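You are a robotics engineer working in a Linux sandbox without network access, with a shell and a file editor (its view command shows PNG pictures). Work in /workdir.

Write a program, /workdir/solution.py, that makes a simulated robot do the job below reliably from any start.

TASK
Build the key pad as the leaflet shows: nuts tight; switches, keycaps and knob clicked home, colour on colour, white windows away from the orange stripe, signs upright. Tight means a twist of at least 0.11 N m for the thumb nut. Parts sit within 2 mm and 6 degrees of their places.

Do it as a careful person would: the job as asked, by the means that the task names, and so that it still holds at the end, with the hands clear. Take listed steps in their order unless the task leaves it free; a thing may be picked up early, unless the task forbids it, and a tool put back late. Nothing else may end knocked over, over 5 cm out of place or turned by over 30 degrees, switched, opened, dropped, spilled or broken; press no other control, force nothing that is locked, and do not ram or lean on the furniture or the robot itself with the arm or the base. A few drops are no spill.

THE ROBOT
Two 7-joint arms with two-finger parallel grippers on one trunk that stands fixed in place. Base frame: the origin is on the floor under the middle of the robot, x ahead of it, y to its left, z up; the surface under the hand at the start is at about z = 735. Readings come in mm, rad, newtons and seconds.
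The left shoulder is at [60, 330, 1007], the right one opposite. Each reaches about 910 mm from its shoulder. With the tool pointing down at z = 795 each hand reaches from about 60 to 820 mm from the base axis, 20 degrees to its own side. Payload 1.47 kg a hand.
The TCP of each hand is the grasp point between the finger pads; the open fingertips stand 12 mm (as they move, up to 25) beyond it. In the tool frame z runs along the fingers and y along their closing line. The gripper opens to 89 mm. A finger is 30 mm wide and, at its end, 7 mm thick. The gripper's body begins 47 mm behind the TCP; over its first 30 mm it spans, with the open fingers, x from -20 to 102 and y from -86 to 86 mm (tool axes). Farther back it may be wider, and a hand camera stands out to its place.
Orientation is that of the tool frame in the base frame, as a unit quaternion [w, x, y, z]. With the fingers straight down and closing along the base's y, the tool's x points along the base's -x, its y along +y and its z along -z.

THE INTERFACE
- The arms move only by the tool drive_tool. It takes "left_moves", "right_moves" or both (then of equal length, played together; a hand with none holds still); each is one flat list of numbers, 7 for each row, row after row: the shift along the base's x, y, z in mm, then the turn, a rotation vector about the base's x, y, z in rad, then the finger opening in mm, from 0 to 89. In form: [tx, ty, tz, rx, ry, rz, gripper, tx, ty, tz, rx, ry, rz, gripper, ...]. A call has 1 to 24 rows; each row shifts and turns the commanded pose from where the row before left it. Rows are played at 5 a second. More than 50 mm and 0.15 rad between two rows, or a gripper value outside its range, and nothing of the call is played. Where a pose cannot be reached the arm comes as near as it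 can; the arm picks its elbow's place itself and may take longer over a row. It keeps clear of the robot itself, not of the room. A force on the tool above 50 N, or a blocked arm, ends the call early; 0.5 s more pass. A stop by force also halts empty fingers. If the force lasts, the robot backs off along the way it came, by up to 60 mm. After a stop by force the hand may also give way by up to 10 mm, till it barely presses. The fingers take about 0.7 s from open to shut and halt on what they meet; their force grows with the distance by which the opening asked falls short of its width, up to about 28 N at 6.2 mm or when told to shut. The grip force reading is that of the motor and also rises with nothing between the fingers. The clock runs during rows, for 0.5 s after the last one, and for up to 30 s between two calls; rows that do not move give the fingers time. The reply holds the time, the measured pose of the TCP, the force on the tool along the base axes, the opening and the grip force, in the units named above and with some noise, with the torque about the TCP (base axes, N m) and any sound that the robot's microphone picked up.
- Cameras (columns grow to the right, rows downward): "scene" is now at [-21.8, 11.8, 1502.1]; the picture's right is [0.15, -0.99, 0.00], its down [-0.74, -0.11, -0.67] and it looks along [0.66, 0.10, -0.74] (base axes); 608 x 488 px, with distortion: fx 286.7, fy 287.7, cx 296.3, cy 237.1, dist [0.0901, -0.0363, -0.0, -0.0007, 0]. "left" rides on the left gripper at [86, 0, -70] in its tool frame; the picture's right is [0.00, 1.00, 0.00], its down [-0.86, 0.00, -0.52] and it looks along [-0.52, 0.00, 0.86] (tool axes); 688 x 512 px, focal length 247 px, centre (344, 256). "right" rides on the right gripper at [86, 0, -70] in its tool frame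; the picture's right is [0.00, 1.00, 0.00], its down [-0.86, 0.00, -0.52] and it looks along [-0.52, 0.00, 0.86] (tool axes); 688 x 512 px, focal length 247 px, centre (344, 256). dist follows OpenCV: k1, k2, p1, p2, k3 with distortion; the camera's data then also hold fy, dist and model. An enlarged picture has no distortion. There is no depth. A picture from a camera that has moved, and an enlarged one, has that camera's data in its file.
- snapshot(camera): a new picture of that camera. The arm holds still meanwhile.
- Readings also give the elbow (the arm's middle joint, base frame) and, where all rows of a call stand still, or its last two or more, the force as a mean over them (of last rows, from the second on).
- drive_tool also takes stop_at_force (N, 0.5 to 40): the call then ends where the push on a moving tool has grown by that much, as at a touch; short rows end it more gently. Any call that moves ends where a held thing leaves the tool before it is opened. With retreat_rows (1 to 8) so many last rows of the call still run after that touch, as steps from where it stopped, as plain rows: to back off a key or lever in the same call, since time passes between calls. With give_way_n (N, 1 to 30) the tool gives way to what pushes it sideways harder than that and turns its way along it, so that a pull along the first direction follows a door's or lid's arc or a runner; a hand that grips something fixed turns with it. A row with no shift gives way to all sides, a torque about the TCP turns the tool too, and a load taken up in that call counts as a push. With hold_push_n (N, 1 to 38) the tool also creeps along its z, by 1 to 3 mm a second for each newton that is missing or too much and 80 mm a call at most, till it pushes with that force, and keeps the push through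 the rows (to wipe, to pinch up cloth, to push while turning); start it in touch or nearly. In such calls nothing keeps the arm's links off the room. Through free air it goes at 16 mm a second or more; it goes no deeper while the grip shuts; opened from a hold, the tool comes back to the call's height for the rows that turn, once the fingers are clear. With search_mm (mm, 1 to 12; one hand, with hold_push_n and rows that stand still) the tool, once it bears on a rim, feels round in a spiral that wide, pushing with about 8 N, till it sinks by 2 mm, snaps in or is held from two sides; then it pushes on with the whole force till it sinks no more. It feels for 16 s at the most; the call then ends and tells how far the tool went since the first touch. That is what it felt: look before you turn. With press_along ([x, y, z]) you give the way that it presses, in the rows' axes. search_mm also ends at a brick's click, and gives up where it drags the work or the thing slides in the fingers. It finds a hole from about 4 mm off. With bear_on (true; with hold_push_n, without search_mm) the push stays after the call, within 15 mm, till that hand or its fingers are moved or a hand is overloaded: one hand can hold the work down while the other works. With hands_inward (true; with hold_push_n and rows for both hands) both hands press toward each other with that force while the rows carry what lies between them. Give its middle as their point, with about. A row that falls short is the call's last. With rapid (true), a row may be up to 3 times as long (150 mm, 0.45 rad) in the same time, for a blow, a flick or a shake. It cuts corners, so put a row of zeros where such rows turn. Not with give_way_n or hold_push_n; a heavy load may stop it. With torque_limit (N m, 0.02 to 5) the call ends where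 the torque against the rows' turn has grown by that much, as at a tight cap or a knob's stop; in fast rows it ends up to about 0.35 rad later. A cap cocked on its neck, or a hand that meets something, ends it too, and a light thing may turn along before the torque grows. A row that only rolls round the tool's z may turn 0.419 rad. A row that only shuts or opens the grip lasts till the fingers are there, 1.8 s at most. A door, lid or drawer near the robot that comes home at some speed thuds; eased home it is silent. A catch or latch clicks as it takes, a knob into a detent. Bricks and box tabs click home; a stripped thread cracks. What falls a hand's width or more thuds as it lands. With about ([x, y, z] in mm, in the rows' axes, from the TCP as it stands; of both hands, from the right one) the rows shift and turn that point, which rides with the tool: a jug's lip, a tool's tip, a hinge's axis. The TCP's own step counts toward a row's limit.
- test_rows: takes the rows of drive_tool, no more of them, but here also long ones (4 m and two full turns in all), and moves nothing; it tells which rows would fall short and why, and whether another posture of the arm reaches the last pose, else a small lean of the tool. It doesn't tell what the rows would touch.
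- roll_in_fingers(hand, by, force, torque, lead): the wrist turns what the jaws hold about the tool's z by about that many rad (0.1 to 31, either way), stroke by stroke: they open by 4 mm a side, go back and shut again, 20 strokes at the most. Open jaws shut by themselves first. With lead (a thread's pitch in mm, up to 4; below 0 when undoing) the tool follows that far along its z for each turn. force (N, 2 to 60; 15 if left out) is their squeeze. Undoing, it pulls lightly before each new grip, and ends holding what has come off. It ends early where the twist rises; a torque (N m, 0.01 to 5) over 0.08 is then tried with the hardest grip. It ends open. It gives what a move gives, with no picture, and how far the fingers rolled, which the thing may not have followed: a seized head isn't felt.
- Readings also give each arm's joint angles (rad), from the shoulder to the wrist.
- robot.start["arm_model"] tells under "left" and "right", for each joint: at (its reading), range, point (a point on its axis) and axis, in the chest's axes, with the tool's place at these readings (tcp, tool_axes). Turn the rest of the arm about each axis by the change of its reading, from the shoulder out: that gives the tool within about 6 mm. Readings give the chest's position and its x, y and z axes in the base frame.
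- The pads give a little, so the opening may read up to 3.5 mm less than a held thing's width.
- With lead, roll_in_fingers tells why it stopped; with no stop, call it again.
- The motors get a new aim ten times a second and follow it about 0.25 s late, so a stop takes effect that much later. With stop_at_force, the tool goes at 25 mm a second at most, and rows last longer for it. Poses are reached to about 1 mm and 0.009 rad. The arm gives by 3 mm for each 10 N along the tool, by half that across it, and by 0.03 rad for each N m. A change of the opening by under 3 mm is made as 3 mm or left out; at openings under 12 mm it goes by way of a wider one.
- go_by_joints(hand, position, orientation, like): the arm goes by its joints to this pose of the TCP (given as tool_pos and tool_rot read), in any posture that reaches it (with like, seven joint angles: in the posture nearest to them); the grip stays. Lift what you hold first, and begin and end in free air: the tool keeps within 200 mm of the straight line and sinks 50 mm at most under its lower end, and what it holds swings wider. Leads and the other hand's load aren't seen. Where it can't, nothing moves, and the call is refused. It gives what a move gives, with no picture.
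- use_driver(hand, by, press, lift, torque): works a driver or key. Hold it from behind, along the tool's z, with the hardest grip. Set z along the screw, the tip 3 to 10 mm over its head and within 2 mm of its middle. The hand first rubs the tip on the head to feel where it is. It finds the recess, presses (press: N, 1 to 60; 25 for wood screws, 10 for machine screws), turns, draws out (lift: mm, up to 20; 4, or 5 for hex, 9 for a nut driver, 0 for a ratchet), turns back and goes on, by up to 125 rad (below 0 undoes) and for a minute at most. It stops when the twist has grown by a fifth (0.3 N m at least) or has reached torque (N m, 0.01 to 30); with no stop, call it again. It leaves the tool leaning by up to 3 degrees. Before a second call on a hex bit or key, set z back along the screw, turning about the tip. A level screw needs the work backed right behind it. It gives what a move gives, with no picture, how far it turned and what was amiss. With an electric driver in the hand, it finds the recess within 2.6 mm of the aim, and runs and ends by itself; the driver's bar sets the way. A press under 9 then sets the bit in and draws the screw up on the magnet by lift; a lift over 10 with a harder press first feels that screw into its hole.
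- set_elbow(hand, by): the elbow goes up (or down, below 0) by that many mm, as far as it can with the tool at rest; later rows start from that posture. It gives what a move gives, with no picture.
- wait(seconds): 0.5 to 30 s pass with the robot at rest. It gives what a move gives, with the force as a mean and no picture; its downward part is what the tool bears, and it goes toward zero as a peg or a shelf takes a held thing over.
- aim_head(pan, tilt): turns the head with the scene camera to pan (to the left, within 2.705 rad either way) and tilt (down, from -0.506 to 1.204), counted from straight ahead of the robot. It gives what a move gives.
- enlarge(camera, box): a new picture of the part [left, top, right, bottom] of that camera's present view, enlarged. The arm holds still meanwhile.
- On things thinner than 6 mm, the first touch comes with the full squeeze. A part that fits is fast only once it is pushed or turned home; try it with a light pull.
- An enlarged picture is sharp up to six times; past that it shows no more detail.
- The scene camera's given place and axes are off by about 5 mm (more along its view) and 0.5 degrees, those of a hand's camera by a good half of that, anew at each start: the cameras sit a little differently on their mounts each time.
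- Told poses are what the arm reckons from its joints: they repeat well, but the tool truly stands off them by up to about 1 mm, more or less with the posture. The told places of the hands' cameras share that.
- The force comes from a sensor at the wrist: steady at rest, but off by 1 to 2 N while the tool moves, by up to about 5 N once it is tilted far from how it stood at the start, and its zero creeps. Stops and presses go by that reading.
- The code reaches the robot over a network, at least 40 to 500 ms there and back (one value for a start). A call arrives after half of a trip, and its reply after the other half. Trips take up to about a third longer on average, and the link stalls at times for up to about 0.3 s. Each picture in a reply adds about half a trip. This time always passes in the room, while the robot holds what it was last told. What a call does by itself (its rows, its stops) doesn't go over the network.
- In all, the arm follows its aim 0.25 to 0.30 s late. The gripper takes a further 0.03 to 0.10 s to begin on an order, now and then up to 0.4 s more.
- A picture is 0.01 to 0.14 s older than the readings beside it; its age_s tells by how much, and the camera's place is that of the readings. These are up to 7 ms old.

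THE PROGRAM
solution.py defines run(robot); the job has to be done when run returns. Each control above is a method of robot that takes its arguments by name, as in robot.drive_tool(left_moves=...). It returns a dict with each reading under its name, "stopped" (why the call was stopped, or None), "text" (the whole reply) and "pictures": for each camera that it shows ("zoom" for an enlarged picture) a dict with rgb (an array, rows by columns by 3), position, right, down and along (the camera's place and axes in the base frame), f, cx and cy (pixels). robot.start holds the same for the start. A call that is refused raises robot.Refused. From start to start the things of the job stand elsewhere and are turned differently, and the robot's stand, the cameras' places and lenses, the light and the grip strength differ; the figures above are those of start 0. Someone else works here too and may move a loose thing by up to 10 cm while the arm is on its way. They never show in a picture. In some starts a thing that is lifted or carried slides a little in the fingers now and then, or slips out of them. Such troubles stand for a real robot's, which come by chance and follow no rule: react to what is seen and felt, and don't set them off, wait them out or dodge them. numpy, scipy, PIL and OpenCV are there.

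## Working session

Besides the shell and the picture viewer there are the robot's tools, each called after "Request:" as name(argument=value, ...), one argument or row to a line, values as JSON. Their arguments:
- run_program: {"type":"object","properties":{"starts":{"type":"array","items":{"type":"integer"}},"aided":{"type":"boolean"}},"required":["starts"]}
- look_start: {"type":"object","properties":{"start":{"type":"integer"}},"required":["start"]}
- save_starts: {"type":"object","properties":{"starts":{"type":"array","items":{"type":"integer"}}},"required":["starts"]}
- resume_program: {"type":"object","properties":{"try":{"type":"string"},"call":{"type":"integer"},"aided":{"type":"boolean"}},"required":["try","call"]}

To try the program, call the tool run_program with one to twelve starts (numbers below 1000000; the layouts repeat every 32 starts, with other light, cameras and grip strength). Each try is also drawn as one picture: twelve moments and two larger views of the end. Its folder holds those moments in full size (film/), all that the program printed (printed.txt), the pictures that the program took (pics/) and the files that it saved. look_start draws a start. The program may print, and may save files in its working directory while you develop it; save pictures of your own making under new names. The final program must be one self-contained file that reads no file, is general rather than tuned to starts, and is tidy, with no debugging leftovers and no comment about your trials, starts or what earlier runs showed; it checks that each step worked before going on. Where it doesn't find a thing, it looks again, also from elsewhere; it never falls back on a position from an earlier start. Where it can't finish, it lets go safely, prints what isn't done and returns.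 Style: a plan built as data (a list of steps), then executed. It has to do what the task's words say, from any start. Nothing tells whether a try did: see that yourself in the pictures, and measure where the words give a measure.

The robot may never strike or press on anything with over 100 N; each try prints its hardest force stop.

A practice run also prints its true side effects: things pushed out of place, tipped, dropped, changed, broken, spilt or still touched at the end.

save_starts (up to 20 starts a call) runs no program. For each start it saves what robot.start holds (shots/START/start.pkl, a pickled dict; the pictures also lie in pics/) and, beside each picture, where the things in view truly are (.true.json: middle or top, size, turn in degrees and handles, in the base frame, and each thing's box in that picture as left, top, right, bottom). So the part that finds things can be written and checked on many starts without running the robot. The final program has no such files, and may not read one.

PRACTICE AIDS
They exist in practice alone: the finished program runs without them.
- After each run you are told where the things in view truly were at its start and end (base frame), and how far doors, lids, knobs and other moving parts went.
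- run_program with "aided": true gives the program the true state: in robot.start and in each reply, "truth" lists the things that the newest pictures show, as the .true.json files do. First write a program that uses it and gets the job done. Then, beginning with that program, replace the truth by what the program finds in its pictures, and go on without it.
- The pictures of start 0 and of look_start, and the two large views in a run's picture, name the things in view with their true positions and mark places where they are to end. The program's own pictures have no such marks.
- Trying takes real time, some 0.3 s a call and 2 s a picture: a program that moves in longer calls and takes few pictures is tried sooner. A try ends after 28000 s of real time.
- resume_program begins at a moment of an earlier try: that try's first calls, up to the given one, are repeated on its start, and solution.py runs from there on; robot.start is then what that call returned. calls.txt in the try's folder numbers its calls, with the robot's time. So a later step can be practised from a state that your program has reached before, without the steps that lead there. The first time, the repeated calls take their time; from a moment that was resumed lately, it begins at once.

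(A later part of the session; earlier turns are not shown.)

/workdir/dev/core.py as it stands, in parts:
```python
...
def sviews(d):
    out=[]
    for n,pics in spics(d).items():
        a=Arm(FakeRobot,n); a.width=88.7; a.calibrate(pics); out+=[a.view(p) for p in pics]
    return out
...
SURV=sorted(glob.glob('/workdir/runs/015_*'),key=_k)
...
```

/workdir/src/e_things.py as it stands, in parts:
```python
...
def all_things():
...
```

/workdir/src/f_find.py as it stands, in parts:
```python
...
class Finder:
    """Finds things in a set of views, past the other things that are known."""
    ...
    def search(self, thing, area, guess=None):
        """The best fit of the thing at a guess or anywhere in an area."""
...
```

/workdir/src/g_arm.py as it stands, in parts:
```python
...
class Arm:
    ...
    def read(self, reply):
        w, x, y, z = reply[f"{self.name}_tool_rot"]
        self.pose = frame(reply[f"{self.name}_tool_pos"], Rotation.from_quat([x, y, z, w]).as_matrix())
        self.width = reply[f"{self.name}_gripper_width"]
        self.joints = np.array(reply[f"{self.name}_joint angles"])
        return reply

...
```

```bash
cd /workdir; cat src/e_things.py src/f_find.py
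```

```text
# ---------------------------------------------------------------- the things of the job

TABLE = 735.0
WORK_AREA = np.array([[330.0, -480.0], [1010.0, 760.0]])
LOOSE, TILTING, STANDING = (3, 3, 3, 20, 20, 20), (5, 5, 4, 8, 8, 4), (5, 5, 1, 0.3, 0.3, 4)


@dataclass(frozen=True)
class Hold:
    """A piece of a part that the pads can close on."""
    centre: tuple
    size: tuple
    across: int             # the part's axis along which they close
    bite: tuple             # how far the pads reach past the centre: at least, as wished, at most
    slide: float = 0.0      # how far the centre may move along the part's x
    cost: float = 0.0


@dataclass(frozen=True)
class Seat:
    """How a part goes into its place. Heights count from where it ends up."""
    floor: float            # of what the fingers must stay above
    entry: float            # at which it first meets its guide
    caught: float           # below which the guide has it
    drop: float             # from which it may be let go
    lean: float             # degrees that the hand may lean there


@dataclass(frozen=True)
class Kind:
    level: float            # height above the table at which it is searched for
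    rest: float             # height of its origin, as a rule
    leeway: tuple           # how loosely a first guess holds: mm along and degrees about x, y, z
    symmetry: int = 1       # how often its outline repeats in a turn; 0 if it is round
    colour: float = 1.0     # how much its paint counts beside its edges
    good: float = 0.55      # the least score of a fit that is believed
    holds: tuple = ()
    seat: Seat = None


LEAFLET = Kind(3, 0, (20, 20, 1, 0.5, 0.5, 3))
TRAY = Kind(13, 0, STANDING)
BASE = Kind(18, 0, STANDING, holds=(Hold((0, 0, 8), (31, 72, 12), 1, (1, 5, 6.5), 10),), seat=Seat(0, 3, 3, 1, 25))
BOARD = Kind(17, 16, TILTING, seat=Seat(-5.5, 15, 12.5, 5, 35),
             holds=(Hold((0, 0, 0.8), (31, 56, 1.6), 1, (1.8, 4, 5.5), 50),
                    Hold((*SHAFT, 15), (6, 6, 8), 0, (3, 6, 7), cost=25)))
PLATE = Kind(21, 16, TILTING, seat=Seat(-0.5, 13, 11, 6, 35),
             holds=(Hold((0, 0, 2.5), (31, 56, 4.9), 1, (0.2, 3, 4), 60),))
NUT = Kind(13, 3, LOOSE, 0, 0.4, 0.5, seat=Seat(-4, 8, 6, 0.5, 15),
           holds=(Hold((0, 0, 8), (18.8, 18.8, 4), 1, (-0.5, 4, 5.5)), Hold((0, 0, 6), (8, 8, 12), 2, (0, 4, 5), cost=15)))
SWITCH = Kind(13, 10, LOOSE, 4, 1.0, 0.7, seat=Seat(0, 8, 4.2, 4, 20),
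              holds=(Hold((0, 0, 0), (15.65, 15.65, 4), 1, (-4, 2, 4)), Hold((0, 0, 1.3), (5, 5, 18), 2, (1, 4, 5), cost=20)))
KEYCAP = Kind(13, 3, LOOSE, 4, 1.0, 0.9, seat=Seat(-6, 4.5, 2.5, 1, 12),
              holds=(Hold((0, 0, 5), (17.6, 17.6, 4), 1, (-2.5, 3, 4)), Hold((0, 0, 6), (12, 12, 12.2), 2, (0, 4, 5), cost=15)))
KNOB = Kind(20, 3, LOOSE, 0, 0.15, 0.5, seat=Seat(-2.5, 13, 9, 3, 20),
            holds=(Hold((0, 0, 10), (21.6, 21.6, 4), 1, (-2, 5, 7)), Hold((0, 0, 9), (12, 12, 17.4), 2, (0, 4, 5), cost=15)))
IN_FOAM = Seat(-4.5, 3.5, 2.2, 2, 62)
ON_TABLE = Seat(0, 3, 9, 5, 62)


@dataclass(eq=False)
class Thing:
    name: str
    kind: Kind
    shape: Shape
    place: np.ndarray = None    # on the base
    pose: np.ndarray = None     # where it was last seen
    turn_known: bool = True

    @property
    def middle(self):
        return apply(self.pose, self.shape.middle)

    def placed(self):
        return Shape(1).add(self.shape, self.pose, edges=False)


def all_things():
    things = [Thing("leaflet", LEAFLET, leaflet_shape()),
              Thing("switch tray", TRAY, tray_shape([(-30, 47.5, 8, 114), (60, 47.5, 8, 114)], True)),
              Thing("keycap tray", TRAY, tray_shape([(-45, 72, 8, 64), (45, 72, 8, 64)], False)),
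              Thing("base", BASE, base_shape()),
              Thing("board", BOARD, board_shape(), frame((0, 0, BOARD_SEAT))),
              Thing("plate", PLATE, plate_shape(), frame((0, 0, PLATE_SEAT)))]
    things += [Thing(f"{side} nut", NUT, nut_shape(), frame((*stud, PLATE_TOP)))
               for side, stud in zip(("left", "right"), STUDS)]
    things += [Thing(f"{colour} keycap", KEYCAP, cap_shape(colour), frame((*at, CAP_SEAT))) for colour, at in KEYS.items()]
    things += [Thing(f"{colour} switch", SWITCH, switch_shape(colour), frame((*at, PLATE_TOP))) for colour, at in KEYS.items()]
    things.append(Thing("knob", KNOB, knob_shape(), frame((*SHAFT, KNOB_SEAT))))
    return {thing.name: thing for thing in things}


# ---------------------------------------------------------------- finding things in pictures

RANDOM = np.random.default_rng(0)


def paint_fits(view, poses, shape, looks):
    fits = view.paints[(looks[..., 3].astype(int), *view.cells(apply(poses, looks[..., :3] + shape.middle)))]
    return np.where(looks[..., 4] > 0, fits, -0.5 * np.maximum(fits, 0))


def likeness(thing, poses, views):
    """How well the thing, at each of a stack of poses, explains the paints and edges in the views."""
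    shape, total = thing.shape, 0
    for view in views:
        sights = unit(((view.eye - apply(poses, shape.middle))[:, None] @ poses[:, :3, :3])[:, 0])
        aspects, index = np.unique(ASPECT_TREE.query(sights)[1], return_inverse=True)
        looks, edges = (np.array(part)[index] for part in zip(*map(shape.aspect, aspects)))
        points = apply(poses, edges[..., :3] + shape.middle)
        ways = unit(view.project(points + edges[..., 3:] @ np.swapaxes(poses[:, :3, :3], 1, 2)) - view.project(points))
        total += 2 * thing.kind.colour * paint_fits(view, poses, shape, looks).mean(1)
        total += (view.edges[view.cells(points)] * (ways @ [1, -1j]) ** 2).real.mean(1)
    return total / len(views)


def painted(shape, pose, views):
    """From a close sampling of one pose: how well all its paints fit, and how well its main paint does."""
    looks = np.array([shape.look(unit(apply(inverse(pose), view.eye) - shape.middle), 4000) for view in views])
    fits = np.array([paint_fits(view, pose, shape, look) for view, look in zip(views, looks)])
    main = (looks[..., 3] == shape.paint) & (looks[..., 4] > 0) & (fits != 0)
    return 2 * fits.mean(), fits[main].sum() / (main.sum() + 50)


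def marking(shape, pose, views):
    """How well the window or sign agrees with the views, up to 1, at each further quarter turn."""
    points, shades = shape.face
    shifts = raised(np.array(list(product(np.arange(-3, 4) * 0.25, repeat=2))), 0)
    scores = [np.zeros(4)]
    for view in views:
        eye = apply(inverse(pose), view.eye)
        seen = view.sees(apply(pose, points)) & ~shape.hides(points, eye)
        if seen.mean() > 0.35 and unit(eye)[2] > 0.25:
            tones = view.tone[view.cells(apply(pose, points[seen] + shifts[:, None]))].mean(-1)
            tones, wanted = (unit(a - a.mean(1, keepdims=True)) for a in (tones, shades[:, seen]))
            scores.append((tones @ wanted.T).max(0))
    return np.sum(scores, axis=0) / max(len(scores) - 1, 1)


def climb(thing, poses, views, rounds):
    """Lets the likeliest poses climb by random steps. A round is (poses kept, tries for each, step size)."""
    spread, scores = thing.kind.leeway, likeness(thing, poses, views)
    for kept, tries, size in rounds:
        poses = poses[np.argsort(-scores)[:kept]]
        steps = RANDOM.normal(size=(len(poses), tries, 6)) * np.r_[spread[:3], np.radians(spread[3:])] * size
        steps *= RANDOM.uniform(size=(len(poses), tries, 1))
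        steps[:, 0] = 0
        tried = nudged(np.repeat(poses, tries, axis=0), steps.reshape(-1, 6), thing.shape.middle)
        scores = likeness(thing, tried, views)
        best = scores.reshape(-1, tries).argmax(1) + tries * np.arange(len(poses))
        poses, scores = tried[best], scores[best]
    return poses[np.argsort(-scores)]


def tumbled(shape, middle, count, spread):
    """Random poses about a middle, a third of them upright."""
    axes = Rotation.random(count, RANDOM).as_matrix()
    axes[::3] = rot_z(RANDOM.uniform(0, 360, len(axes[::3])))
    return frame(middle + RANDOM.normal(size=(count, 3)) * spread - axes @ shape.middle, axes)


@dataclass
class Fit:
    pose: np.ndarray
    score: float = -1.0
    turn_known: bool = True     # false where no view shows its window or sign clearly


class Finder:
    """Finds things in a set of views, past the other things that are known."""

    def __init__(self, views, things):
        self.views, self.things, self.maps = views, things, {}

    def others(self, thing):
        return [other for other in self.things if other is not thing and other.pose is not None]

    def decoys(self, thing):
        """The corners of what could be taken for the thing: the leaflet's pictures, and all in its own paint."""
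        return [apply(other.pose, corners) for other in self.others(thing) for corners, _, paint, _ in other.shape.solids
                if (other.name == "leaflet" and paint == 0) or (paint == thing.shape.paint and paint > WOOD)]

    def overhead(self, area, height, pitch):
        """Paints and edges of all views on one level grid, whose rows run against y."""
        key = area.tobytes(), height, pitch
        if key not in self.maps:
            covers = [apply(thing.pose, thing.shape.solids[-1][0]) for thing in self.things
                      if thing.name == "leaflet" and thing.pose is not None]
            paints = edges = seen = 0
            for view in self.views:
                top = view.recast(np.diag([1, -1, -1]), np.array([area[0, 0], area[1, 1], height]), pitch,
                                  (area[1] - area[0]) / pitch, covers)
                paints, edges, seen = paints + np.maximum(top.paints, 0), edges + top.edges, seen + top.clear
            self.maps = {key: (np.concatenate([paints, [edges.real, edges.imag]]) / np.maximum(seen, 1.5)).astype(np.float32)}
        return self.maps[key]

    def sweep(self, thing, area, count):
        """The likeliest upright poses with the thing's middle in the area, each with its score."""
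        shape, pitch = thing.shape, 1.5 if thing.shape.fine else 3.0
        rim = int(1.1 * shape.radius / pitch) + 2
        wide = area + [[-rim * pitch], [rim * pitch]]
        maps = self.overhead(wide, TABLE + thing.kind.level, pitch).copy()
        for corners in self.decoys(thing):
            hull = cv2.convexHull(((corners[:, :2] - [wide[0, 0], wide[1, 1]]) * [1, -1] / pitch).astype(np.int32))
            cv2.polylines(cv2.fillConvexPoly(maps[shape.paint], hull, 0), [hull], True, 0, 3)
        looks, edges = shape.aspect(0)
        looks = looks[looks[:, 3] == shape.paint] if shape.fine else looks[::3]
        stress = 8.0 if thing.kind.symmetry == 4 else thing.kind.colour
        yaws = {0: [0], 4: [0, 30, 60], 1: range(0, 360, 5)}[thing.kind.symmetry]
        rows, columns = np.array(maps.shape[1:]) - 2 * rim
        scores = np.zeros((len(yaws), rows, columns), np.float32)
        for score, axes in zip(scores, rot_z(np.array(yaws, float))):
            ways = (unit(edges[:, 3:] @ axes.T) @ [1, -1j, 0]) ** 2 / len(edges)
            cells = np.rint(np.vstack([looks[:, :3], edges[:, :3], edges[:, :3]]) @ axes.T * [1, -1, 0] / pitch).astype(int) + rim
            layers = np.r_[looks[:, 3], [-2] * len(edges), [-1] * len(edges)].astype(int)
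            weights = np.r_[stress * (3 * looks[:, 4] - 1) / len(looks), ways.real, ways.imag].astype(np.float32)
            for (u, v, _), layer, weight in zip(cells, layers, weights):
                score += weight * maps[layer, v:v + rows, u:u + columns]
        found, best = [], scores.max(0)
        for other in self.others(thing):
            if shape.fine and other.shape.fine:
                u, v = (other.middle[:2] - [area[0, 0], area[1, 1]]) * [1, -1] / pitch
                cv2.circle(best, (int(u), int(v)), int(10 / pitch), -9, -1)
        for _ in range(count):
            v, u = np.unravel_index(best.argmax(), best.shape)
            axes = rot_z(float(yaws[scores[:, v, u].argmax()]))
            middle = np.array([area[0, 0] + u * pitch, area[1, 1] - v * pitch, TABLE + thing.kind.rest + shape.middle[2]])
            found.append((frame(middle - axes @ shape.middle, axes), float(best[v, u])))
            cv2.circle(best, (int(u), int(v)), int(min(shape.radius, 40) / pitch), -9, -1)
        return [(pose, score) for pose, score in found if score > -9]

    def nearby(self, thing, middle):
        """The views that show the place best, small cuts of them, and what may hide the thing there."""
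        shape = thing.shape
        ring = middle + raised(circle(0, 0, shape.radius, 8), 0)
        shown = [view.sees(ring).mean() * np.sqrt(view.scale(middle)) * unit(view.eye - middle)[2] for view in self.views]
        views = [self.views[k] for k in np.argsort(shown)[::-1][:3] if shown[k] > 0.4 * max(shown)]
        reach, pitch = (2.2 * shape.radius, 0.4) if shape.fine else (1.4 * shape.radius, shape.radius / 70)
        screens = [other.placed() for other in self.others(thing) if norm(other.middle - middle) < other.shape.radius + reach]
        covers = [corners for corners in self.decoys(thing) if norm(corners.mean(0) - middle) > 17]
        covers += [solid[0] for screen in screens for solid in screen.solids if solid[0][:, 2].min() > middle[2] + 2]
        cuts = [view.around(middle, reach, max(pitch, 0.8 / view.scale(middle)), covers) for view in views]
        return views, cuts, screens

    def settle(self, thing, pose, sight, leeway=None, axes=np.eye(3)):
        """Fits the edges from a close guess, turns the thing the way its window or sign shows, and rates the fit."""
        (views, cuts, screens), shape, kind = sight, thing.shape, thing.kind
        reaches = (2, 1.2, 0.8) if shape.fine else (6, 4, 2.5, 1.5, 1)
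        pose, support = refine(shape, pose, views, reaches, leeway or kind.leeway, axes, screens=screens)
        marks, turn_known = [0.0], True
        if kind.symmetry == 4:
            marks = marking(shape, pose, views)
            turn_known = marks.max() > max(0.7, np.sort(marks)[-2] + 0.02)
            pose = pose @ frame(axes=rot_z(90.0 * marks.argmax() * (marks.max() > 0.4)))
            pose, support = refine(shape, pose, views, (0.8, 0.5), leeway or kind.leeway, axes, screens=screens)
        middle, sunk = apply(pose, shape.middle), apply(pose, shape.corners)[:, 2].min() < TABLE - 6
        if not views or sunk or any(screen.holds(middle) for screen in screens if shape.fine):
            return Fit(pose)
        paint, colour = painted(shape, pose, cuts)
        self.detail = f"e{support:.2f} p{paint:.2f} c{colour:.2f} m{np.sort(marks)[::-1][:2]}"
        fit = Fit(pose, support + kind.colour * (paint + min(colour, 0)) + 0.4 * max(max(marks) - 0.4, 0), turn_known)
        fit.detail = self.detail
        return fit

    def fit(self, thing, guess):
        """The thing's pose near a rough guess, however it lies."""
        shape, middle = thing.shape, apply(guess, thing.shape.middle)
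        sight = _, cuts, _ = self.nearby(thing, middle)
        if not cuts:
            return Fit(guess)
        if shape.fine:
            rough = climb(thing, tumbled(shape, middle, 600, [2.5, 2.5, 5]), cuts, [(20, 15, 1.3), (10, 30, 1)])
            poses = np.concatenate([tumbled(shape, apply(rough[0], shape.middle), 2000, 1), rough, [guess]])
            poses = climb(thing, poses, cuts, [(120, 10, 0.8), (60, 20, 0.6), (30, 30, 0.4), (15, 40, 0.25)])
        else:
            poses = np.array([guess, nudged(guess, np.r_[0, 0, 0, np.pi * guess[:3, 2]], shape.middle)])
            poses = climb(thing, poses.repeat(6, axis=0), cuts, [(12, 25, 2), (12, 25, 1.4), (8, 40, 1), (5, 50, 0.5)])
        apart = [pose for k, pose in enumerate(poses) if all(angle(pose[:3, 2], other[:3, 2]) > 12 for other in poses[:k])]
        return max((self.settle(thing, pose, sight) for pose in apart[:4] + [poses[1], guess]), key=lambda fit: fit.score)

    def search(self, thing, area, guess=None):
        """The best fit of the thing at a guess or anywhere in an area."""
        best = Fit(None) if guess is None else self.fit(thing, guess)
        if best.score < thing.kind.good + 0.25:
            found = self.sweep(thing, area, 5 if thing.shape.fine else 2)
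            for pose, promise in found:
                if best.score < thing.kind.good or promise > 0.7 * found[0][1]:
                    best = max(best, self.fit(thing, pose), key=lambda fit: fit.score)
        return best
```

```bash
cd /workdir; cat src/g_arm.py src/h_plan.py; cat dev/ex10.py; cat dev/core.py
```

```text
# ---------------------------------------------------------------- the arms

class Setback(Exception):
    """A step did not go as planned and has to be taken up again."""


def attitude(yaw, lean=(0, 0, 0)):
    """The axes of a tool that points down at a yaw and is then leaned by a rotation vector."""
    return rot(lean) @ rot_z(yaw) @ DOWN


def lean_of(tool):
    return swing(-UP, tool[..., :3, 2])


class Arm:
    def __init__(self, robot, name):
        self.robot, self.name, self.side = robot, name, 1 if name == "left" else -1
        self.shoulder = np.add(robot.start["chest position"], [60, 330 * self.side, 0])
        self.rest = frame((330, 400 * self.side, 980), attitude(150 * self.side))
        self.mount, self.balance = CAMERA, None
        self.read(robot.start)
        self.opening = min(OPEN, self.width)

    def read(self, reply):
        w, x, y, z = reply[f"{self.name}_tool_rot"]
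        self.pose = frame(reply[f"{self.name}_tool_pos"], Rotation.from_quat([x, y, z, w]).as_matrix())
        self.width = reply[f"{self.name}_gripper_width"]
        self.joints = np.array(reply[f"{self.name}_joint angles"])
        return reply

    def roll(self, tool):
        """How far, in degrees, the wrist is rolled from the middle of its range in this pose."""
        upright = rot(-lean_of(tool)) @ tool[..., :3, :3]
        return wrap(heading(upright[..., 0]) - heading(tool[..., :3, 3] - self.shoulder))

    def strain(self, tool):
        """Above 1 where a pose lies at the end of the arm's reach or of the wrist's roll."""
        way = tool[..., :3, 3] - 247 * tool[..., :3, 2] - self.shoulder
        stretch = np.hypot(dot(way, tool[..., :3, 2]), norm(np.cross(way, tool[..., :3, 2])) - 76)
        return np.maximum((stretch - 500) / 140, (np.abs(self.roll(tool)) - 100) / 55)

    def track(self, goals, shift=45.0, sweep=8.0):
        """The poses on the way through the goals, with the wrist rolling the way round that it can."""
        poses, roll = [self.pose], self.roll(self.pose)
        roll += 360 * np.round((self.side * np.degrees(self.joints[6]) - roll) / 360)
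        for goal in goals:
            ends = np.array([poses[-1], goal])
            rolls = np.array([roll, self.roll(goal)])
            if turn_between(*ends) < 20:
                rolls[1] = roll + wrap(rolls[1] - roll)
            yaws, leans = heading(ends[:, :3, 3] - self.shoulder) + rolls + 180, lean_of(ends)
            count = max(norm(goal[:3, 3] - ends[0, :3, 3]) / shift,
                        (np.ptp(yaws) + np.degrees(norm(leans[1] - leans[0]))) / sweep, 1)
            mix = np.linspace([1, 0], [0, 1], int(np.ceil(count)) + 1)[1:]
            poses += list(frame(mix @ ends[:, :3, 3], attitude(mix @ yaws, mix @ leans)))
            roll = rolls[1]
        return np.array(poses)

    def rows(self, poses, opening):
        turns = rotvec(poses[1:, :3, :3] @ np.swapaxes(poses[:-1, :3, :3], 1, 2))
        return np.c_[np.diff(poses[:, :3, 3], axis=0), turns, np.full(len(turns), opening)]

    def reaches(self, goals):
        """Whether the robot says that it can go through these poses."""
        rows = self.rows(self.track(goals, 2000, 50), self.opening)
        try:
            return "every row is in reach" in self.robot.test_rows(**{f"{self.name}_moves": rows.ravel().tolist()})
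        except self.robot.Refused:
            return False

    def play(self, rows, **options):
        for k in range(0, len(rows), 24):
            moves = {f"{self.name}_moves": np.ravel(rows[k:k + 24]).tolist()}
            reply = self.read(self.robot.drive_tool(**moves, **options))
            if reply["stopped"]:
                break
        return reply

    def move(self, *goals, opening=None, shift=45.0, sweep=8.0, **options):
        """Goes through the poses, and comes to rest at the last."""
        self.opening = self.opening if opening is None else float(np.clip(opening, 0, OPEN))
        poses = self.track(goals, shift, sweep)
        return self.play(self.rows(np.concatenate([poses, poses[-1:]]), self.opening), **options)

    def go(self, *goals, **options):
        """The same, where nothing is meant to stop the hand."""
        reply = self.move(*goals, **options)
        if reply["stopped"]:
            raise Setback(f"the {self.name} hand was stopped: {reply['stopped']}")
        if norm(self.pose[:3, 3] - goals[-1][:3, 3]) > 6 or turn_between(self.pose, goals[-1]) > 4:
            raise Setback(f"the {self.name} hand fell short")

    def grip(self, opening):
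        self.opening = float(np.clip(opening, 0, OPEN))
        return self.play([[0.0] * 6 + [self.opening]])

    def enlarge(self, corner, zoom):
        size = np.array([688, 512]) / zoom
        corner = np.clip(corner, 0, [688, 512] - size)
        return self.robot.enlarge(camera=self.name, box=np.r_[corner, corner + size].tolist())["pictures"]["zoom"]

    def view(self, picture):
        told = frame(picture["position"], np.array([picture[axis] for axis in ("right", "down", "along")], float).T)
        tool = frame(told[:3, 3], rot(rotvec(told[:3, :3]))) @ inverse(CAMERA)
        return View(picture["rgb"], tool @ self.mount, picture["f"], (picture["cx"] - 0.5, picture["cy"] - 0.5),
                    self.balance, [apply(tool, corners) for corners in hand_covers(self.width)])

    def look(self, point, span):
        """A view of about span mm around a point."""
        x, y, z = apply(inverse(self.pose @ CAMERA), point)
        zoom = float(np.clip(512 * z / (LENS * span), 1.05, 6))
        return self.view(self.enlarge(np.array([x, y]) / z * LENS + np.array([344, 256]) * (1 - 1 / zoom), zoom))

    def overlook(self):
        """All that the camera sees past the hand, as one picture of four enlarged ones."""
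        tiles = [[self.enlarge((left, top), 32 / 14) for left in (43, 344)] for top in (0, 224)]
        return dict(tiles[0][0], rgb=np.vstack([np.hstack([tile["rgb"] for tile in row]) for row in tiles]))

    def calibrate(self, pictures):
        """Finds from the open fingers how the camera sits on its mount, and from the table its colour cast."""
        views = [View(p["rgb"], CAMERA, p["f"], (p["cx"] - 0.5, p["cy"] - 0.5)) for p in pictures]
        fingers, support = max((refine(finger_outline(), frame((0, y, 0)), views, (8, 6, 4, 2.5, 1.5, 1, 0.6, 0.5),
                                       (3, 3, 3, 0.15, 0.15, 0.15), slip=1e-3) for y in (-3, 0, 3)), key=lambda fit: fit[1])
        if support > 0.5:
            self.mount = inverse(fingers) @ CAMERA
        self.balance = colour_balance([self.view(picture) for picture in pictures])
        return support


# ---------------------------------------------------------------- room for the hand

class Relief:
    """The height of the things above each spot of the table."""
    CORNER, PITCH, SIZE = np.array([200.0, -650.0]), 0.5, np.array([1900, 3000])

    def __init__(self, things):
        heights = np.full(self.SIZE, TABLE, np.float32)
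        solids = [solid for thing in things if thing.pose is not None for solid in thing.placed().solids if not solid[3]]
        for corners, planes, _, _ in solids:
            (x0, x1), (y0, y1) = self.cells(np.array([corners.min(0), corners.max(0)]))
            spots = np.moveaxis(np.mgrid[x0:x1 + 1, y0:y1 + 1], 0, -1) * self.PITCH + self.CORNER
            enter, leave = pierce(planes, np.pad(spots, [(0, 0), (0, 0), (0, 1)]), UP)
            patch = heights[x0:x1 + 1, y0:y1 + 1]
            patch[:] = np.maximum(patch, np.where(enter < leave, leave, 0))
        self.grown = {0: heights}

    def cells(self, points):
        cell = np.clip(np.rint((points[..., :2] - self.CORNER) / self.PITCH), 0, self.SIZE - 1).astype(int)
        return cell[..., 0], cell[..., 1]

    def above(self, points, margin):
        """How high the points are above everything within a margin around them."""
        if margin not in self.grown:
            size = 2 * round(margin / self.PITCH) + 1
            self.grown[margin] = cv2.dilate(self.grown[0], cv2.getStructuringElement(cv2.MORPH_ELLIPSE, (size, size)))
        return points[..., 2] - self.grown[margin][self.cells(points)]

    def room(self, tool, width, margin):
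        """How far the hand could sink from this pose, or these, with a margin around its fingers."""
        fingers, rest = hand_points(round(width))
        return min(self.above(apply(tool, fingers), margin).min(), self.above(apply(tool, rest), 6).min() - 4)

    def open_spots(self):
        """Spots on the near part of the table, each with how far it is from anything."""
        free = cv2.distanceTransform((self.grown[0][::4, ::4] <= TABLE).astype(np.uint8), cv2.DIST_L2, 5) * 4 * self.PITCH
        spots = raised(np.array(list(product(range(400, 561, 20), range(-330, 481, 30)))), TABLE)
        return spots, free[tuple(cell // 4 for cell in self.cells(spots))]


def skin(box, pitch):
    lines = [np.linspace(low, high, int(np.ceil((high - low) / pitch)) + 1) for low, high in box.T]
    points = np.array(list(product(*lines)))
    points = points[np.any((points == box[0]) | (points == box[1]), axis=1)]
    return np.vstack([points, points * [1, -1, 1]])


@cache
def hand_points(width):
    """Points on the fingers' ends, and sparser ones on the rest of the hand."""
    boxes = hand_boxes(width)
    return np.vstack([skin(boxes[0], 2.6), skin(boxes[1], 4)]), np.vstack([skin(box, 12) for box in boxes[2:]])


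def hand_corners(width):
    boxes = hand_boxes(width)
    boxes[2:] += [[-5], [5]]
    return np.vstack([skin(box, 999) for box in boxes])


# ---------------------------------------------------------------- choosing a grasp

LEANS = np.arange(-30, 61, 5.0)


def leaned(yaw, lean):
    """The axes of a tool that is leaned about its closing line, camera up."""
    return rot_z(yaw) @ DOWN @ turn((0, 1, 0), lean)


def headroom(grips, width, seat):
    """For parts held with these grips: how high the fingers keep each above a seat, and how the hand leans there."""
    tools = inverse(grips)
    lowest = (tools[:, 2, :3] @ hand_corners(width).T).min(1) + tools[:, 2, 3]
    return np.maximum(seat.floor + 0.7 - lowest, 0), angle(tools[:, :3, 2], -UP)


def laying(thing, grips, width):
    """For each grip and each of the LEANS: what laying the thing on the table like that is worth, and its drop."""
    ups = leaned(0.0, LEANS)[:, 2]
    local = ups @ grips[:, :3, :3]
    corners = np.vstack([thing.shape.corners[np.argmin(thing.shape.corners @ way)] for way in ASPECTS[::20]])
    lowest = np.min([local @ corner for corner in np.unique(corners, axis=0)], axis=0) + grips[:, :3, 3] @ ups.T
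    drop = np.maximum(lowest - (ups @ hand_corners(width).T).min(1) + 0.8, 0)
    tilt = np.degrees(np.arccos(np.clip(local[..., 2], -1, 1)))
    tilt = np.maximum(tilt, 90 - tilt) if thing.kind is SWITCH else tilt
    return np.where(drop <= ON_TABLE.drop, 40 - 0.4 * tilt - 1.5 * drop - 0.05 * np.abs(LEANS), -99), drop


def grasps(thing, hold, count):
    """Random ways to close on a hold: the tool's poses, the widths between the pads, and what speaks against each."""
    def either(values, chance):
        return values * (RANDOM.uniform(size=count) < chance)

    steps = {0: 72, 1: 2, 4: 4}[thing.kind.symmetry]
    piece = thing.pose[:3, :3] @ rot_z(RANDOM.integers(steps, size=count) * 360 / steps)
    slide = RANDOM.uniform(-1, 1, count) * hold.slide
    centres = apply(thing.pose, np.outer(slide, [1, 0, 0]) + hold.centre)
    normal = piece[:, :, hold.across] * RANDOM.choice([-1, 1], (count, 1))
    yaw = heading(normal) - 90 + either(RANDOM.normal(0, 16, count), 0.2)
    cant = (90 - angle(normal, UP)) * (1 - either(RANDOM.uniform(size=count), 0.5)) + either(RANDOM.normal(0, 9, count), 0.25)
    lean = either(RANDOM.choice(LEANS, count), 0.75)
    axes = rot_z(yaw) @ turn((1, 0, 0), cant) @ leaned(0.0, lean)
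    askew = angle(axes[:, :, 1], normal)
    widths = np.abs((axes[:, None, :, 1] @ piece)[:, 0]) @ hold.size
    if thing.kind.symmetry == 0:
        widths = np.minimum(widths, max(hold.size) + 2)
    least, wished, most = hold.bite
    uneven = np.abs((normal[:, None] @ axes)[:, 0]) * hold.size[hold.across] / 2
    depth = RANDOM.uniform(least, most, count) + uneven[:, 2]
    aside = either(RANDOM.uniform(-13, 13, count), 0.85)
    local = np.c_[aside, np.zeros(count), tip(hold.size[hold.across]) - depth]
    bite = np.minimum(depth - uneven[:, 2], FINGER_HALF - 1 - np.abs(aside))
    cost = (hold.cost + 3 * np.maximum(wished - bite, 0) + 0.7 * askew + 0.15 * np.abs(aside) + 0.1 * np.abs(slide)
            + 0.06 * np.abs(lean) + 0.4 * np.maximum(lean - 45, 0) + 0.2 * np.abs(cant))
    keep = (bite >= least) & (np.abs(cant) < 35) & (askew < 42) & (widths < OPEN - 5)
    return frame(centres - (axes @ local[..., None])[..., 0], axes)[keep], widths[keep], cost[keep]


def way_in(tool):
    """The direction nearest to straight up in which the open fingers slide off what stands between them."""
    return unit(UP - tool[2, 1] * tool[:3, 1])


@dataclass
class Grasp:
    tool: np.ndarray
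    width: float
    opening: float
    worth: float


def ranked_grasps(thing, arm, relief, seats):
    """Grasps for which the hand has room, best first. seats holds (worth, seat, test of a grip or None)."""
    options = []
    for hold in thing.kind.holds:
        tools, widths, cost = grasps(thing, hold, 15000 if hold.cost else 60000)
        width, strain = hold.size[hold.across], arm.strain(tools)
        tight = RANDOM.uniform(size=len(tools)) < 0.5
        openings = np.minimum(widths + np.where(tight, 5.5, 10 if thing.shape.fine else 14), OPEN)
        tips = np.array(list(product(np.linspace(-1, 1, 5) * FINGER_HALF, (-1, 1), (0, 1))))
        tips = np.stack(np.broadcast_arrays(tips[:, 0], tips[:, 1] * (openings[:, None] / 2 + 7 * tips[:, 2]),
                                            tip(openings)[:, None]), axis=-1)
        keep = (strain < 1) & (relief.above(apply(tools, tips), 1).min(1) > 0.7)
        tools, widths, openings, tight = tools[keep], widths[keep], openings[keep], tight[keep]
        cost = cost[keep] + 20 * np.maximum(strain[keep] - 0.6, 0) + 8 * tight + 0.01 * np.abs(arm.roll(tools) - arm.roll(arm.pose))
        grips = inverse(tools) @ thing.pose
        goals = [(laying(thing, grips, width)[0].max(1), None)]
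        for worth, seat, test in seats:
            rise, lean = headroom(grips, width, seat)
            goals.append((np.where((rise <= seat.drop) & (lean <= seat.lean), worth - 2.5 * rise - 8 * lean / seat.lean, -99), test))
        for worths, test in goals:
            options += [(worths[k] - cost[k], tools[k], widths[k], openings[k], tight[k], test)
                        for k in np.argsort(cost - worths)[:8000] if worths[k] > -99]
    for worth, tool, width, opening, tight, test in sorted(options, key=lambda option: -option[0]):
        margin = 1 if tight else 2
        if (min(relief.room(tool, w, margin) for w in (opening, width)) > 0.7
                and relief.room(shifted(tool, np.outer([8, 20, 35], way_in(tool))), opening, margin) > 0.7
                and (test is None or test(inverse(tool) @ thing.pose, width))):
            yield Grasp(tool, width, opening, worth)


# ---------------------------------------------------------------- choosing a place to look from

def viewpoints(arm, relief, point, distance, before):
    """Poses from which the camera sees a point, best first; before holds the ways from which it was seen already."""
    sights = ASPECTS[ASPECTS[:, 2] > 0.78]
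    sights = sights[relief.above(point + sights[:, None] * np.arange(22, distance, 4)[:, None], 1).min(1) > 0]
    outward = np.cross(unit((point - arm.shoulder) * [1, 1, 0]), UP)
    yaws = heading(arm.pose[:3, 1]) - 90 + np.arange(0, 360, 30)
    axes = np.concatenate([attitude(yaws, outward * np.radians(lean)) for lean in (0, 22)])
    sights, axes = np.repeat(sights, len(axes), axis=0), np.tile(axes, (len(sights), 1, 1))
    tools = frame(point + distance * sights - axes @ CAMERA[:3, 3], axes)
    x, y, z = apply(inverse(tools @ CAMERA), point).T
    worth = (RANDOM.normal(0, 0.1, len(tools)) - turn_between(tools, arm.pose) / 90 - norm(tools[:, :3, 3] - arm.pose[:3, 3]) / 500
             - np.abs(angle(sights, UP) - 26) / 20 - np.hypot(x, y + 0.25 * z) / np.abs(z) - np.maximum(arm.strain(tools), 0.6))
    for sight in before:
        worth += np.minimum(angle(sights, sight), 50) / 10
    keep = (np.abs(x) < 0.85 * z) & (y > -0.65 * z) & (y < 0) & (arm.strain(tools) < 0.95)
    return (tool for tool in tools[keep][np.argsort(-worth[keep])] if relief.room(tool, arm.opening, 6) > 15)


import pickle, json
STATIONS = {"left": [(570, 500), (640, 290), (570, 70)], "right": [(640, -30), (570, -260)]}
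def station(arm,x,y):
    axes = attitude(180, (0, -np.radians(25), 0))
    return frame(np.array([x, y, 1120]) - axes @ CAMERA[:3, 3], axes)
def run(robot):
    T={}; real=robot.enlarge
    def enl(**k):
        o=real(**k)
        for t in o.get('truth',[]): T[t['name']+str(t['centre'])]=t
        return o
    robot.enlarge=enl
    arms=[Arm(robot,n) for n in('left','right')]; out={}
    arms[1].go(arms[1].rest)
    for arm in arms:
        pics=[]
        for s in STATIONS[arm.name]:
            arm.go(station(arm,*s),opening=OPEN); pics.append(arm.overlook())
        print(arm.name,arm.calibrate(pics),(inverse(CAMERA)@arm.mount)[:3,3],arm.joints,arm.roll(arm.pose))
        out[arm.name]=dict(pics=[dict(p,rgb=cv2.imencode('.png',p['rgb'])[1]) for p in pics],width=arm.width)
        if arm.name=='left':
            for lean in(0,10):
              for x in range(760,860,5):
                g=frame((x,380,775),attitude(90,(0,-np.radians(lean),0)))
                if not arm.reaches([shifted(g,[-100,0,100]),g]): print('limit',lean,x,500+140*arm.strain(g)); break
        arm.go(arm.rest)
    pickle.dump(out,open('survey.pkl','wb')); json.dump(list(T.values()),open('truth.json','w')); print(len(T))
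import sys,glob,os,pickle,json,time; sys.path.insert(0,'/workdir/dev')
for _f in sorted(glob.glob('/workdir/src/[a-z]_*.py')): exec(compile(open(_f).read(),_f,'exec'))
from ba import load as _load
np.set_printoptions(precision=2,suppress=True,linewidth=170)
class FakeRobot: start=pickle.load(open('/workdir/shots/0/start.pkl','rb'))
def pic(c): return dict(rgb=c['rgb'],position=c['p'],right=c['R'][:,0],down=c['R'][:,1],along=c['R'][:,2],f=c['f'],cx=c['cx'],cy=c['cy'])
_arms={}
def darm(d,n):
    if (d,n) not in _arms:
        a=Arm(FakeRobot,{'L':'left','R':'right'}[n]); a.width=88.7
        a.calibrate([pic(_load(f'{d}/G{n}89_{k}')) for k in(-1,1)]); a.balance=colour_balance([a.view(pic(_load(f'{d}/{n}00a')))]); _arms[d,n]=a
    return _arms[d,n]
def dviews(d,pat):
    out=[]
    for f in sorted(glob.glob(f'{d}/{pat}.png')):
        c=_load(f[:-4]); n=os.path.basename(f); a=darm(d,n[0]); a.width=c['tool'][2]; v=a.view(pic(c)); v.name=n[:-4]; out.append(v)
    return out
def spics(d):
    S=pickle.load(open(d+'/survey.pkl','rb'))
    return {n:[dict(p,rgb=cv2.imdecode(p['rgb'],1)) for p in s['pics']] for n,s in S.items()}
def sviews(d):
    out=[]
    for n,pics in spics(d).items():
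        a=Arm(FakeRobot,n); a.width=88.7; a.calibrate(pics); out+=[a.view(p) for p in pics]
    return out
PAL=np.array([(0,0,0),(230,230,230),(50,50,50),(128,128,128),(100,140,170),(0,110,110),(0,0,255),(0,120,255),(0,230,230),(0,200,0),(255,0,0),(200,0,150),(200,150,255)],np.uint8)
def labels(v):
    p=v.paints.copy(); p[3]=-100; p[0]=-.6; return PAL[p.argmax(0)]*v.clear[...,None]
def draw(v,shape,pose,crop=None,size=240,text=None,im=None,colour=(0,255,0)):
    idx=shape.seen_edges(apply(inverse(pose),v.eye)); X=apply(pose,shape.points[idx]); u=v.project(X)[v.sees(X)]
    im=v.rgb[...,::-1].copy() if im is None else im
    if crop:
        m=v.project(apply(pose,shape.middle)); r=crop*v.scale(apply(pose,shape.middle)); z=size/2/r
        im=cv2.warpAffine(im,np.array([[z,0,size/2-z*m[0]],[0,z,size/2-z*m[1]]]),(size,size),flags=cv2.INTER_CUBIC); u=(u-m)*z+size/2
    for q in u: cv2.circle(im,tuple((q*16).astype(int)),9,colour,-1,cv2.LINE_AA,4)
    if text: put(im,text)
    return im
def put(im,text,at=(3,13)): cv2.putText(im,text,at,0,.42,(0,0,0),3); cv2.putText(im,text,at,0,.42,(0,255,255),1)
def sheet(ims,cols,out='/tmp/a.png'):
    ims=list(ims)+[ims[0]*0]*(-len(ims)%cols); cv2.imwrite(out,np.vstack([np.hstack(ims[k:k+cols]) for k in range(0,len(ims),cols)]))
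_k=lambda d:int(d.split('start')[1])
DATA=sorted(glob.glob('/workdir/runs/009_*')+glob.glob('/workdir/runs/010_*'),key=_k)
SURV=sorted(glob.glob('/workdir/runs/015_*'),key=_k)
def pose_str(T): return f'{T[:3,3].round(1)} tilt {tilt_of(T):.1f} yaw {yaw_of(T):.1f}'
```

```bash
cd /workdir; cat dev/tsurvey.py; ls runs; ls runs/015_start0; cat runs/015_start0/printed.txt
```

```text
exec(open('/workdir/dev/core.py').read())
def truth_of(d,name,pose,shape):
    key={'base':'key pad base','board':'circuit board','plate':'switch plate','knob':'volume knob'}.get(name,name.replace(' switch',' key switch').replace('left nut','thumb nut').replace('right nut','thumb nut'))
    c=[t for t in json.load(open(d+'/truth.json')) if t['name']==key]
    if not c: return ''
    m=apply(pose,shape.middle); t=min(c,key=lambda t:norm(m-t['centre']))
    return f"err {(m-t['centre']).round(1)} tilt {tilt_of(pose):.0f}/{t['tilt']} yaw {heading(pose[:3,0]):.0f}/{t['yaw']:.0f}"
if __name__=='__main__':
 for k in sys.argv[1:]:
  d=SURV[int(k)]; V=sviews(d); W=all_things(); F=Finder(V,W.values()); ims=[]; print(d)
  for n,t in W.items():
    t0=time.time(); f=F.search(t,WORK_AREA); t.pose=f.pose; tr=truth_of(d,n,f.pose,t.shape); sc=sorted(x.score for x in F.log[1])
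    if f.score<(1.0 if t.kind.symmetry==4 else .8) or n=='knob' or (len(sc)>1 and sc[-1]-sc[-2]<.2 and 'nut' not in n):
      print(f' {n:14s} e{f.edges:.2f} p{f.paint:.2f} c{f.colour:.2f}',t.middle.round(0),tr,'| sw',np.array([s for _,s in F.log[0]]),np.array([x.score for x in F.log[1]]))
    v=F.nearby(t,t.middle)[0][0]; ims.append(draw(v,t.shape,t.pose,t.shape.radius*1.4,130,n))
  sheet(ims[:6]+ims[6:8]+ims[-8:],16,f'/tmp/s{k}.png')
002_start1
003_start0
004_start0
005_start0
006_start0
007_start0
008_start0
009_start1
009_start2
009_start4
009_start5
010_start10
010_start13
010_start14
010_start15
010_start6
011_start0
012_start0
013_start0
014_start0
015_start0
015_start10
015_start12
015_start15
015_start2
015_start3
015_start6
015_start8
calls.txt
film
film.png
pics
printed.txt
solution.py
survey.pkl
truth.json
left 0.9841044300947951 [-1.0833555  -0.41077433  3.66617447] [ 0.295 -0.079  0.286  2.105 -0.312  0.768  0.773] 29.388362146329968
limit 0 790 655.9861709973349
limit 10 830 654.0848848178529
right 0.9922313340695211 [-0.70848105 -0.58757168  4.422272  ] [ 0.108 -0.328  0.059  2.375 -0.086  0.668  0.227] -8.617103773924185
16
```

View /workdir/start0/pics/000_scene.png

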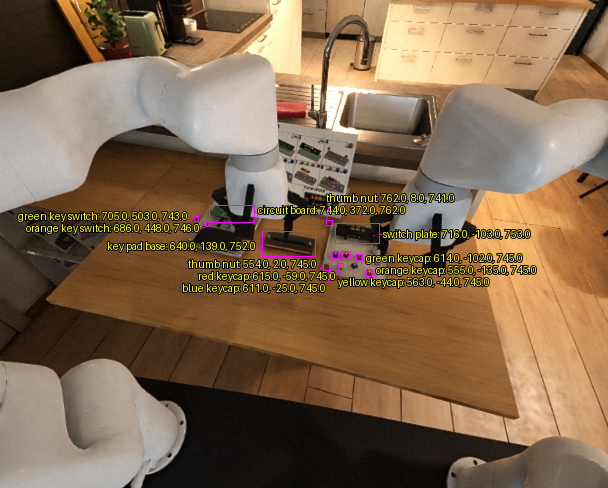

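```bash
cd /workdir; cat > dev/mkworld.py <<'E'
exec(open('/workdir/dev/core.py').read())
for k in sys.argv[1:]:
    d=SURV[int(k)]; V=sviews(d); W=all_things(); F=Finder(V,W.values())
    for n,t in W.items():
        f=F.search(t,WORK_AREA); t.pose=f.pose
    pickle.dump({n:t.pose for n,t in W.items()},open(d+'/world.pkl','wb')); print(d,flush=True)
E
(OMP_NUM_THREADS=1 python dev/mkworld.py 0 1 2 3 & OMP_NUM_THREADS=1 python dev/mkworld.py 4 5 6 7; wait) 2>&1 | tail; cat runs/013_start0/calls.txt | tail -5; sed -n 1,12p runs/014_start0/calls.txt | cut -c1-200
```

```text
/workdir/runs/015_start0
/workdir/runs/015_start8
/workdir/runs/015_start10
/workdir/runs/015_start2
/workdir/runs/015_start12
/workdir/runs/015_start3
/workdir/runs/015_start15
/workdir/runs/015_start6
69 224.2 s snapshot
70 224.5 s enlarge
71 236.0 s roll_in_fingers
72 236.2 s snapshot
73 236.4 s enlarge
1 3.0 s drive_tool
2 6.0 s drive_tool
3 7.3 s drive_tool
4 8.2 s drive_tool
5 9.8 s drive_tool
6 11.5 s drive_tool
7 13.8 s drive_tool
8 16.0 s drive_tool
9 17.0 s drive_tool
10 19.0 s drive_tool
11 20.8 s drive_tool
12 22.5 s drive_tool
```

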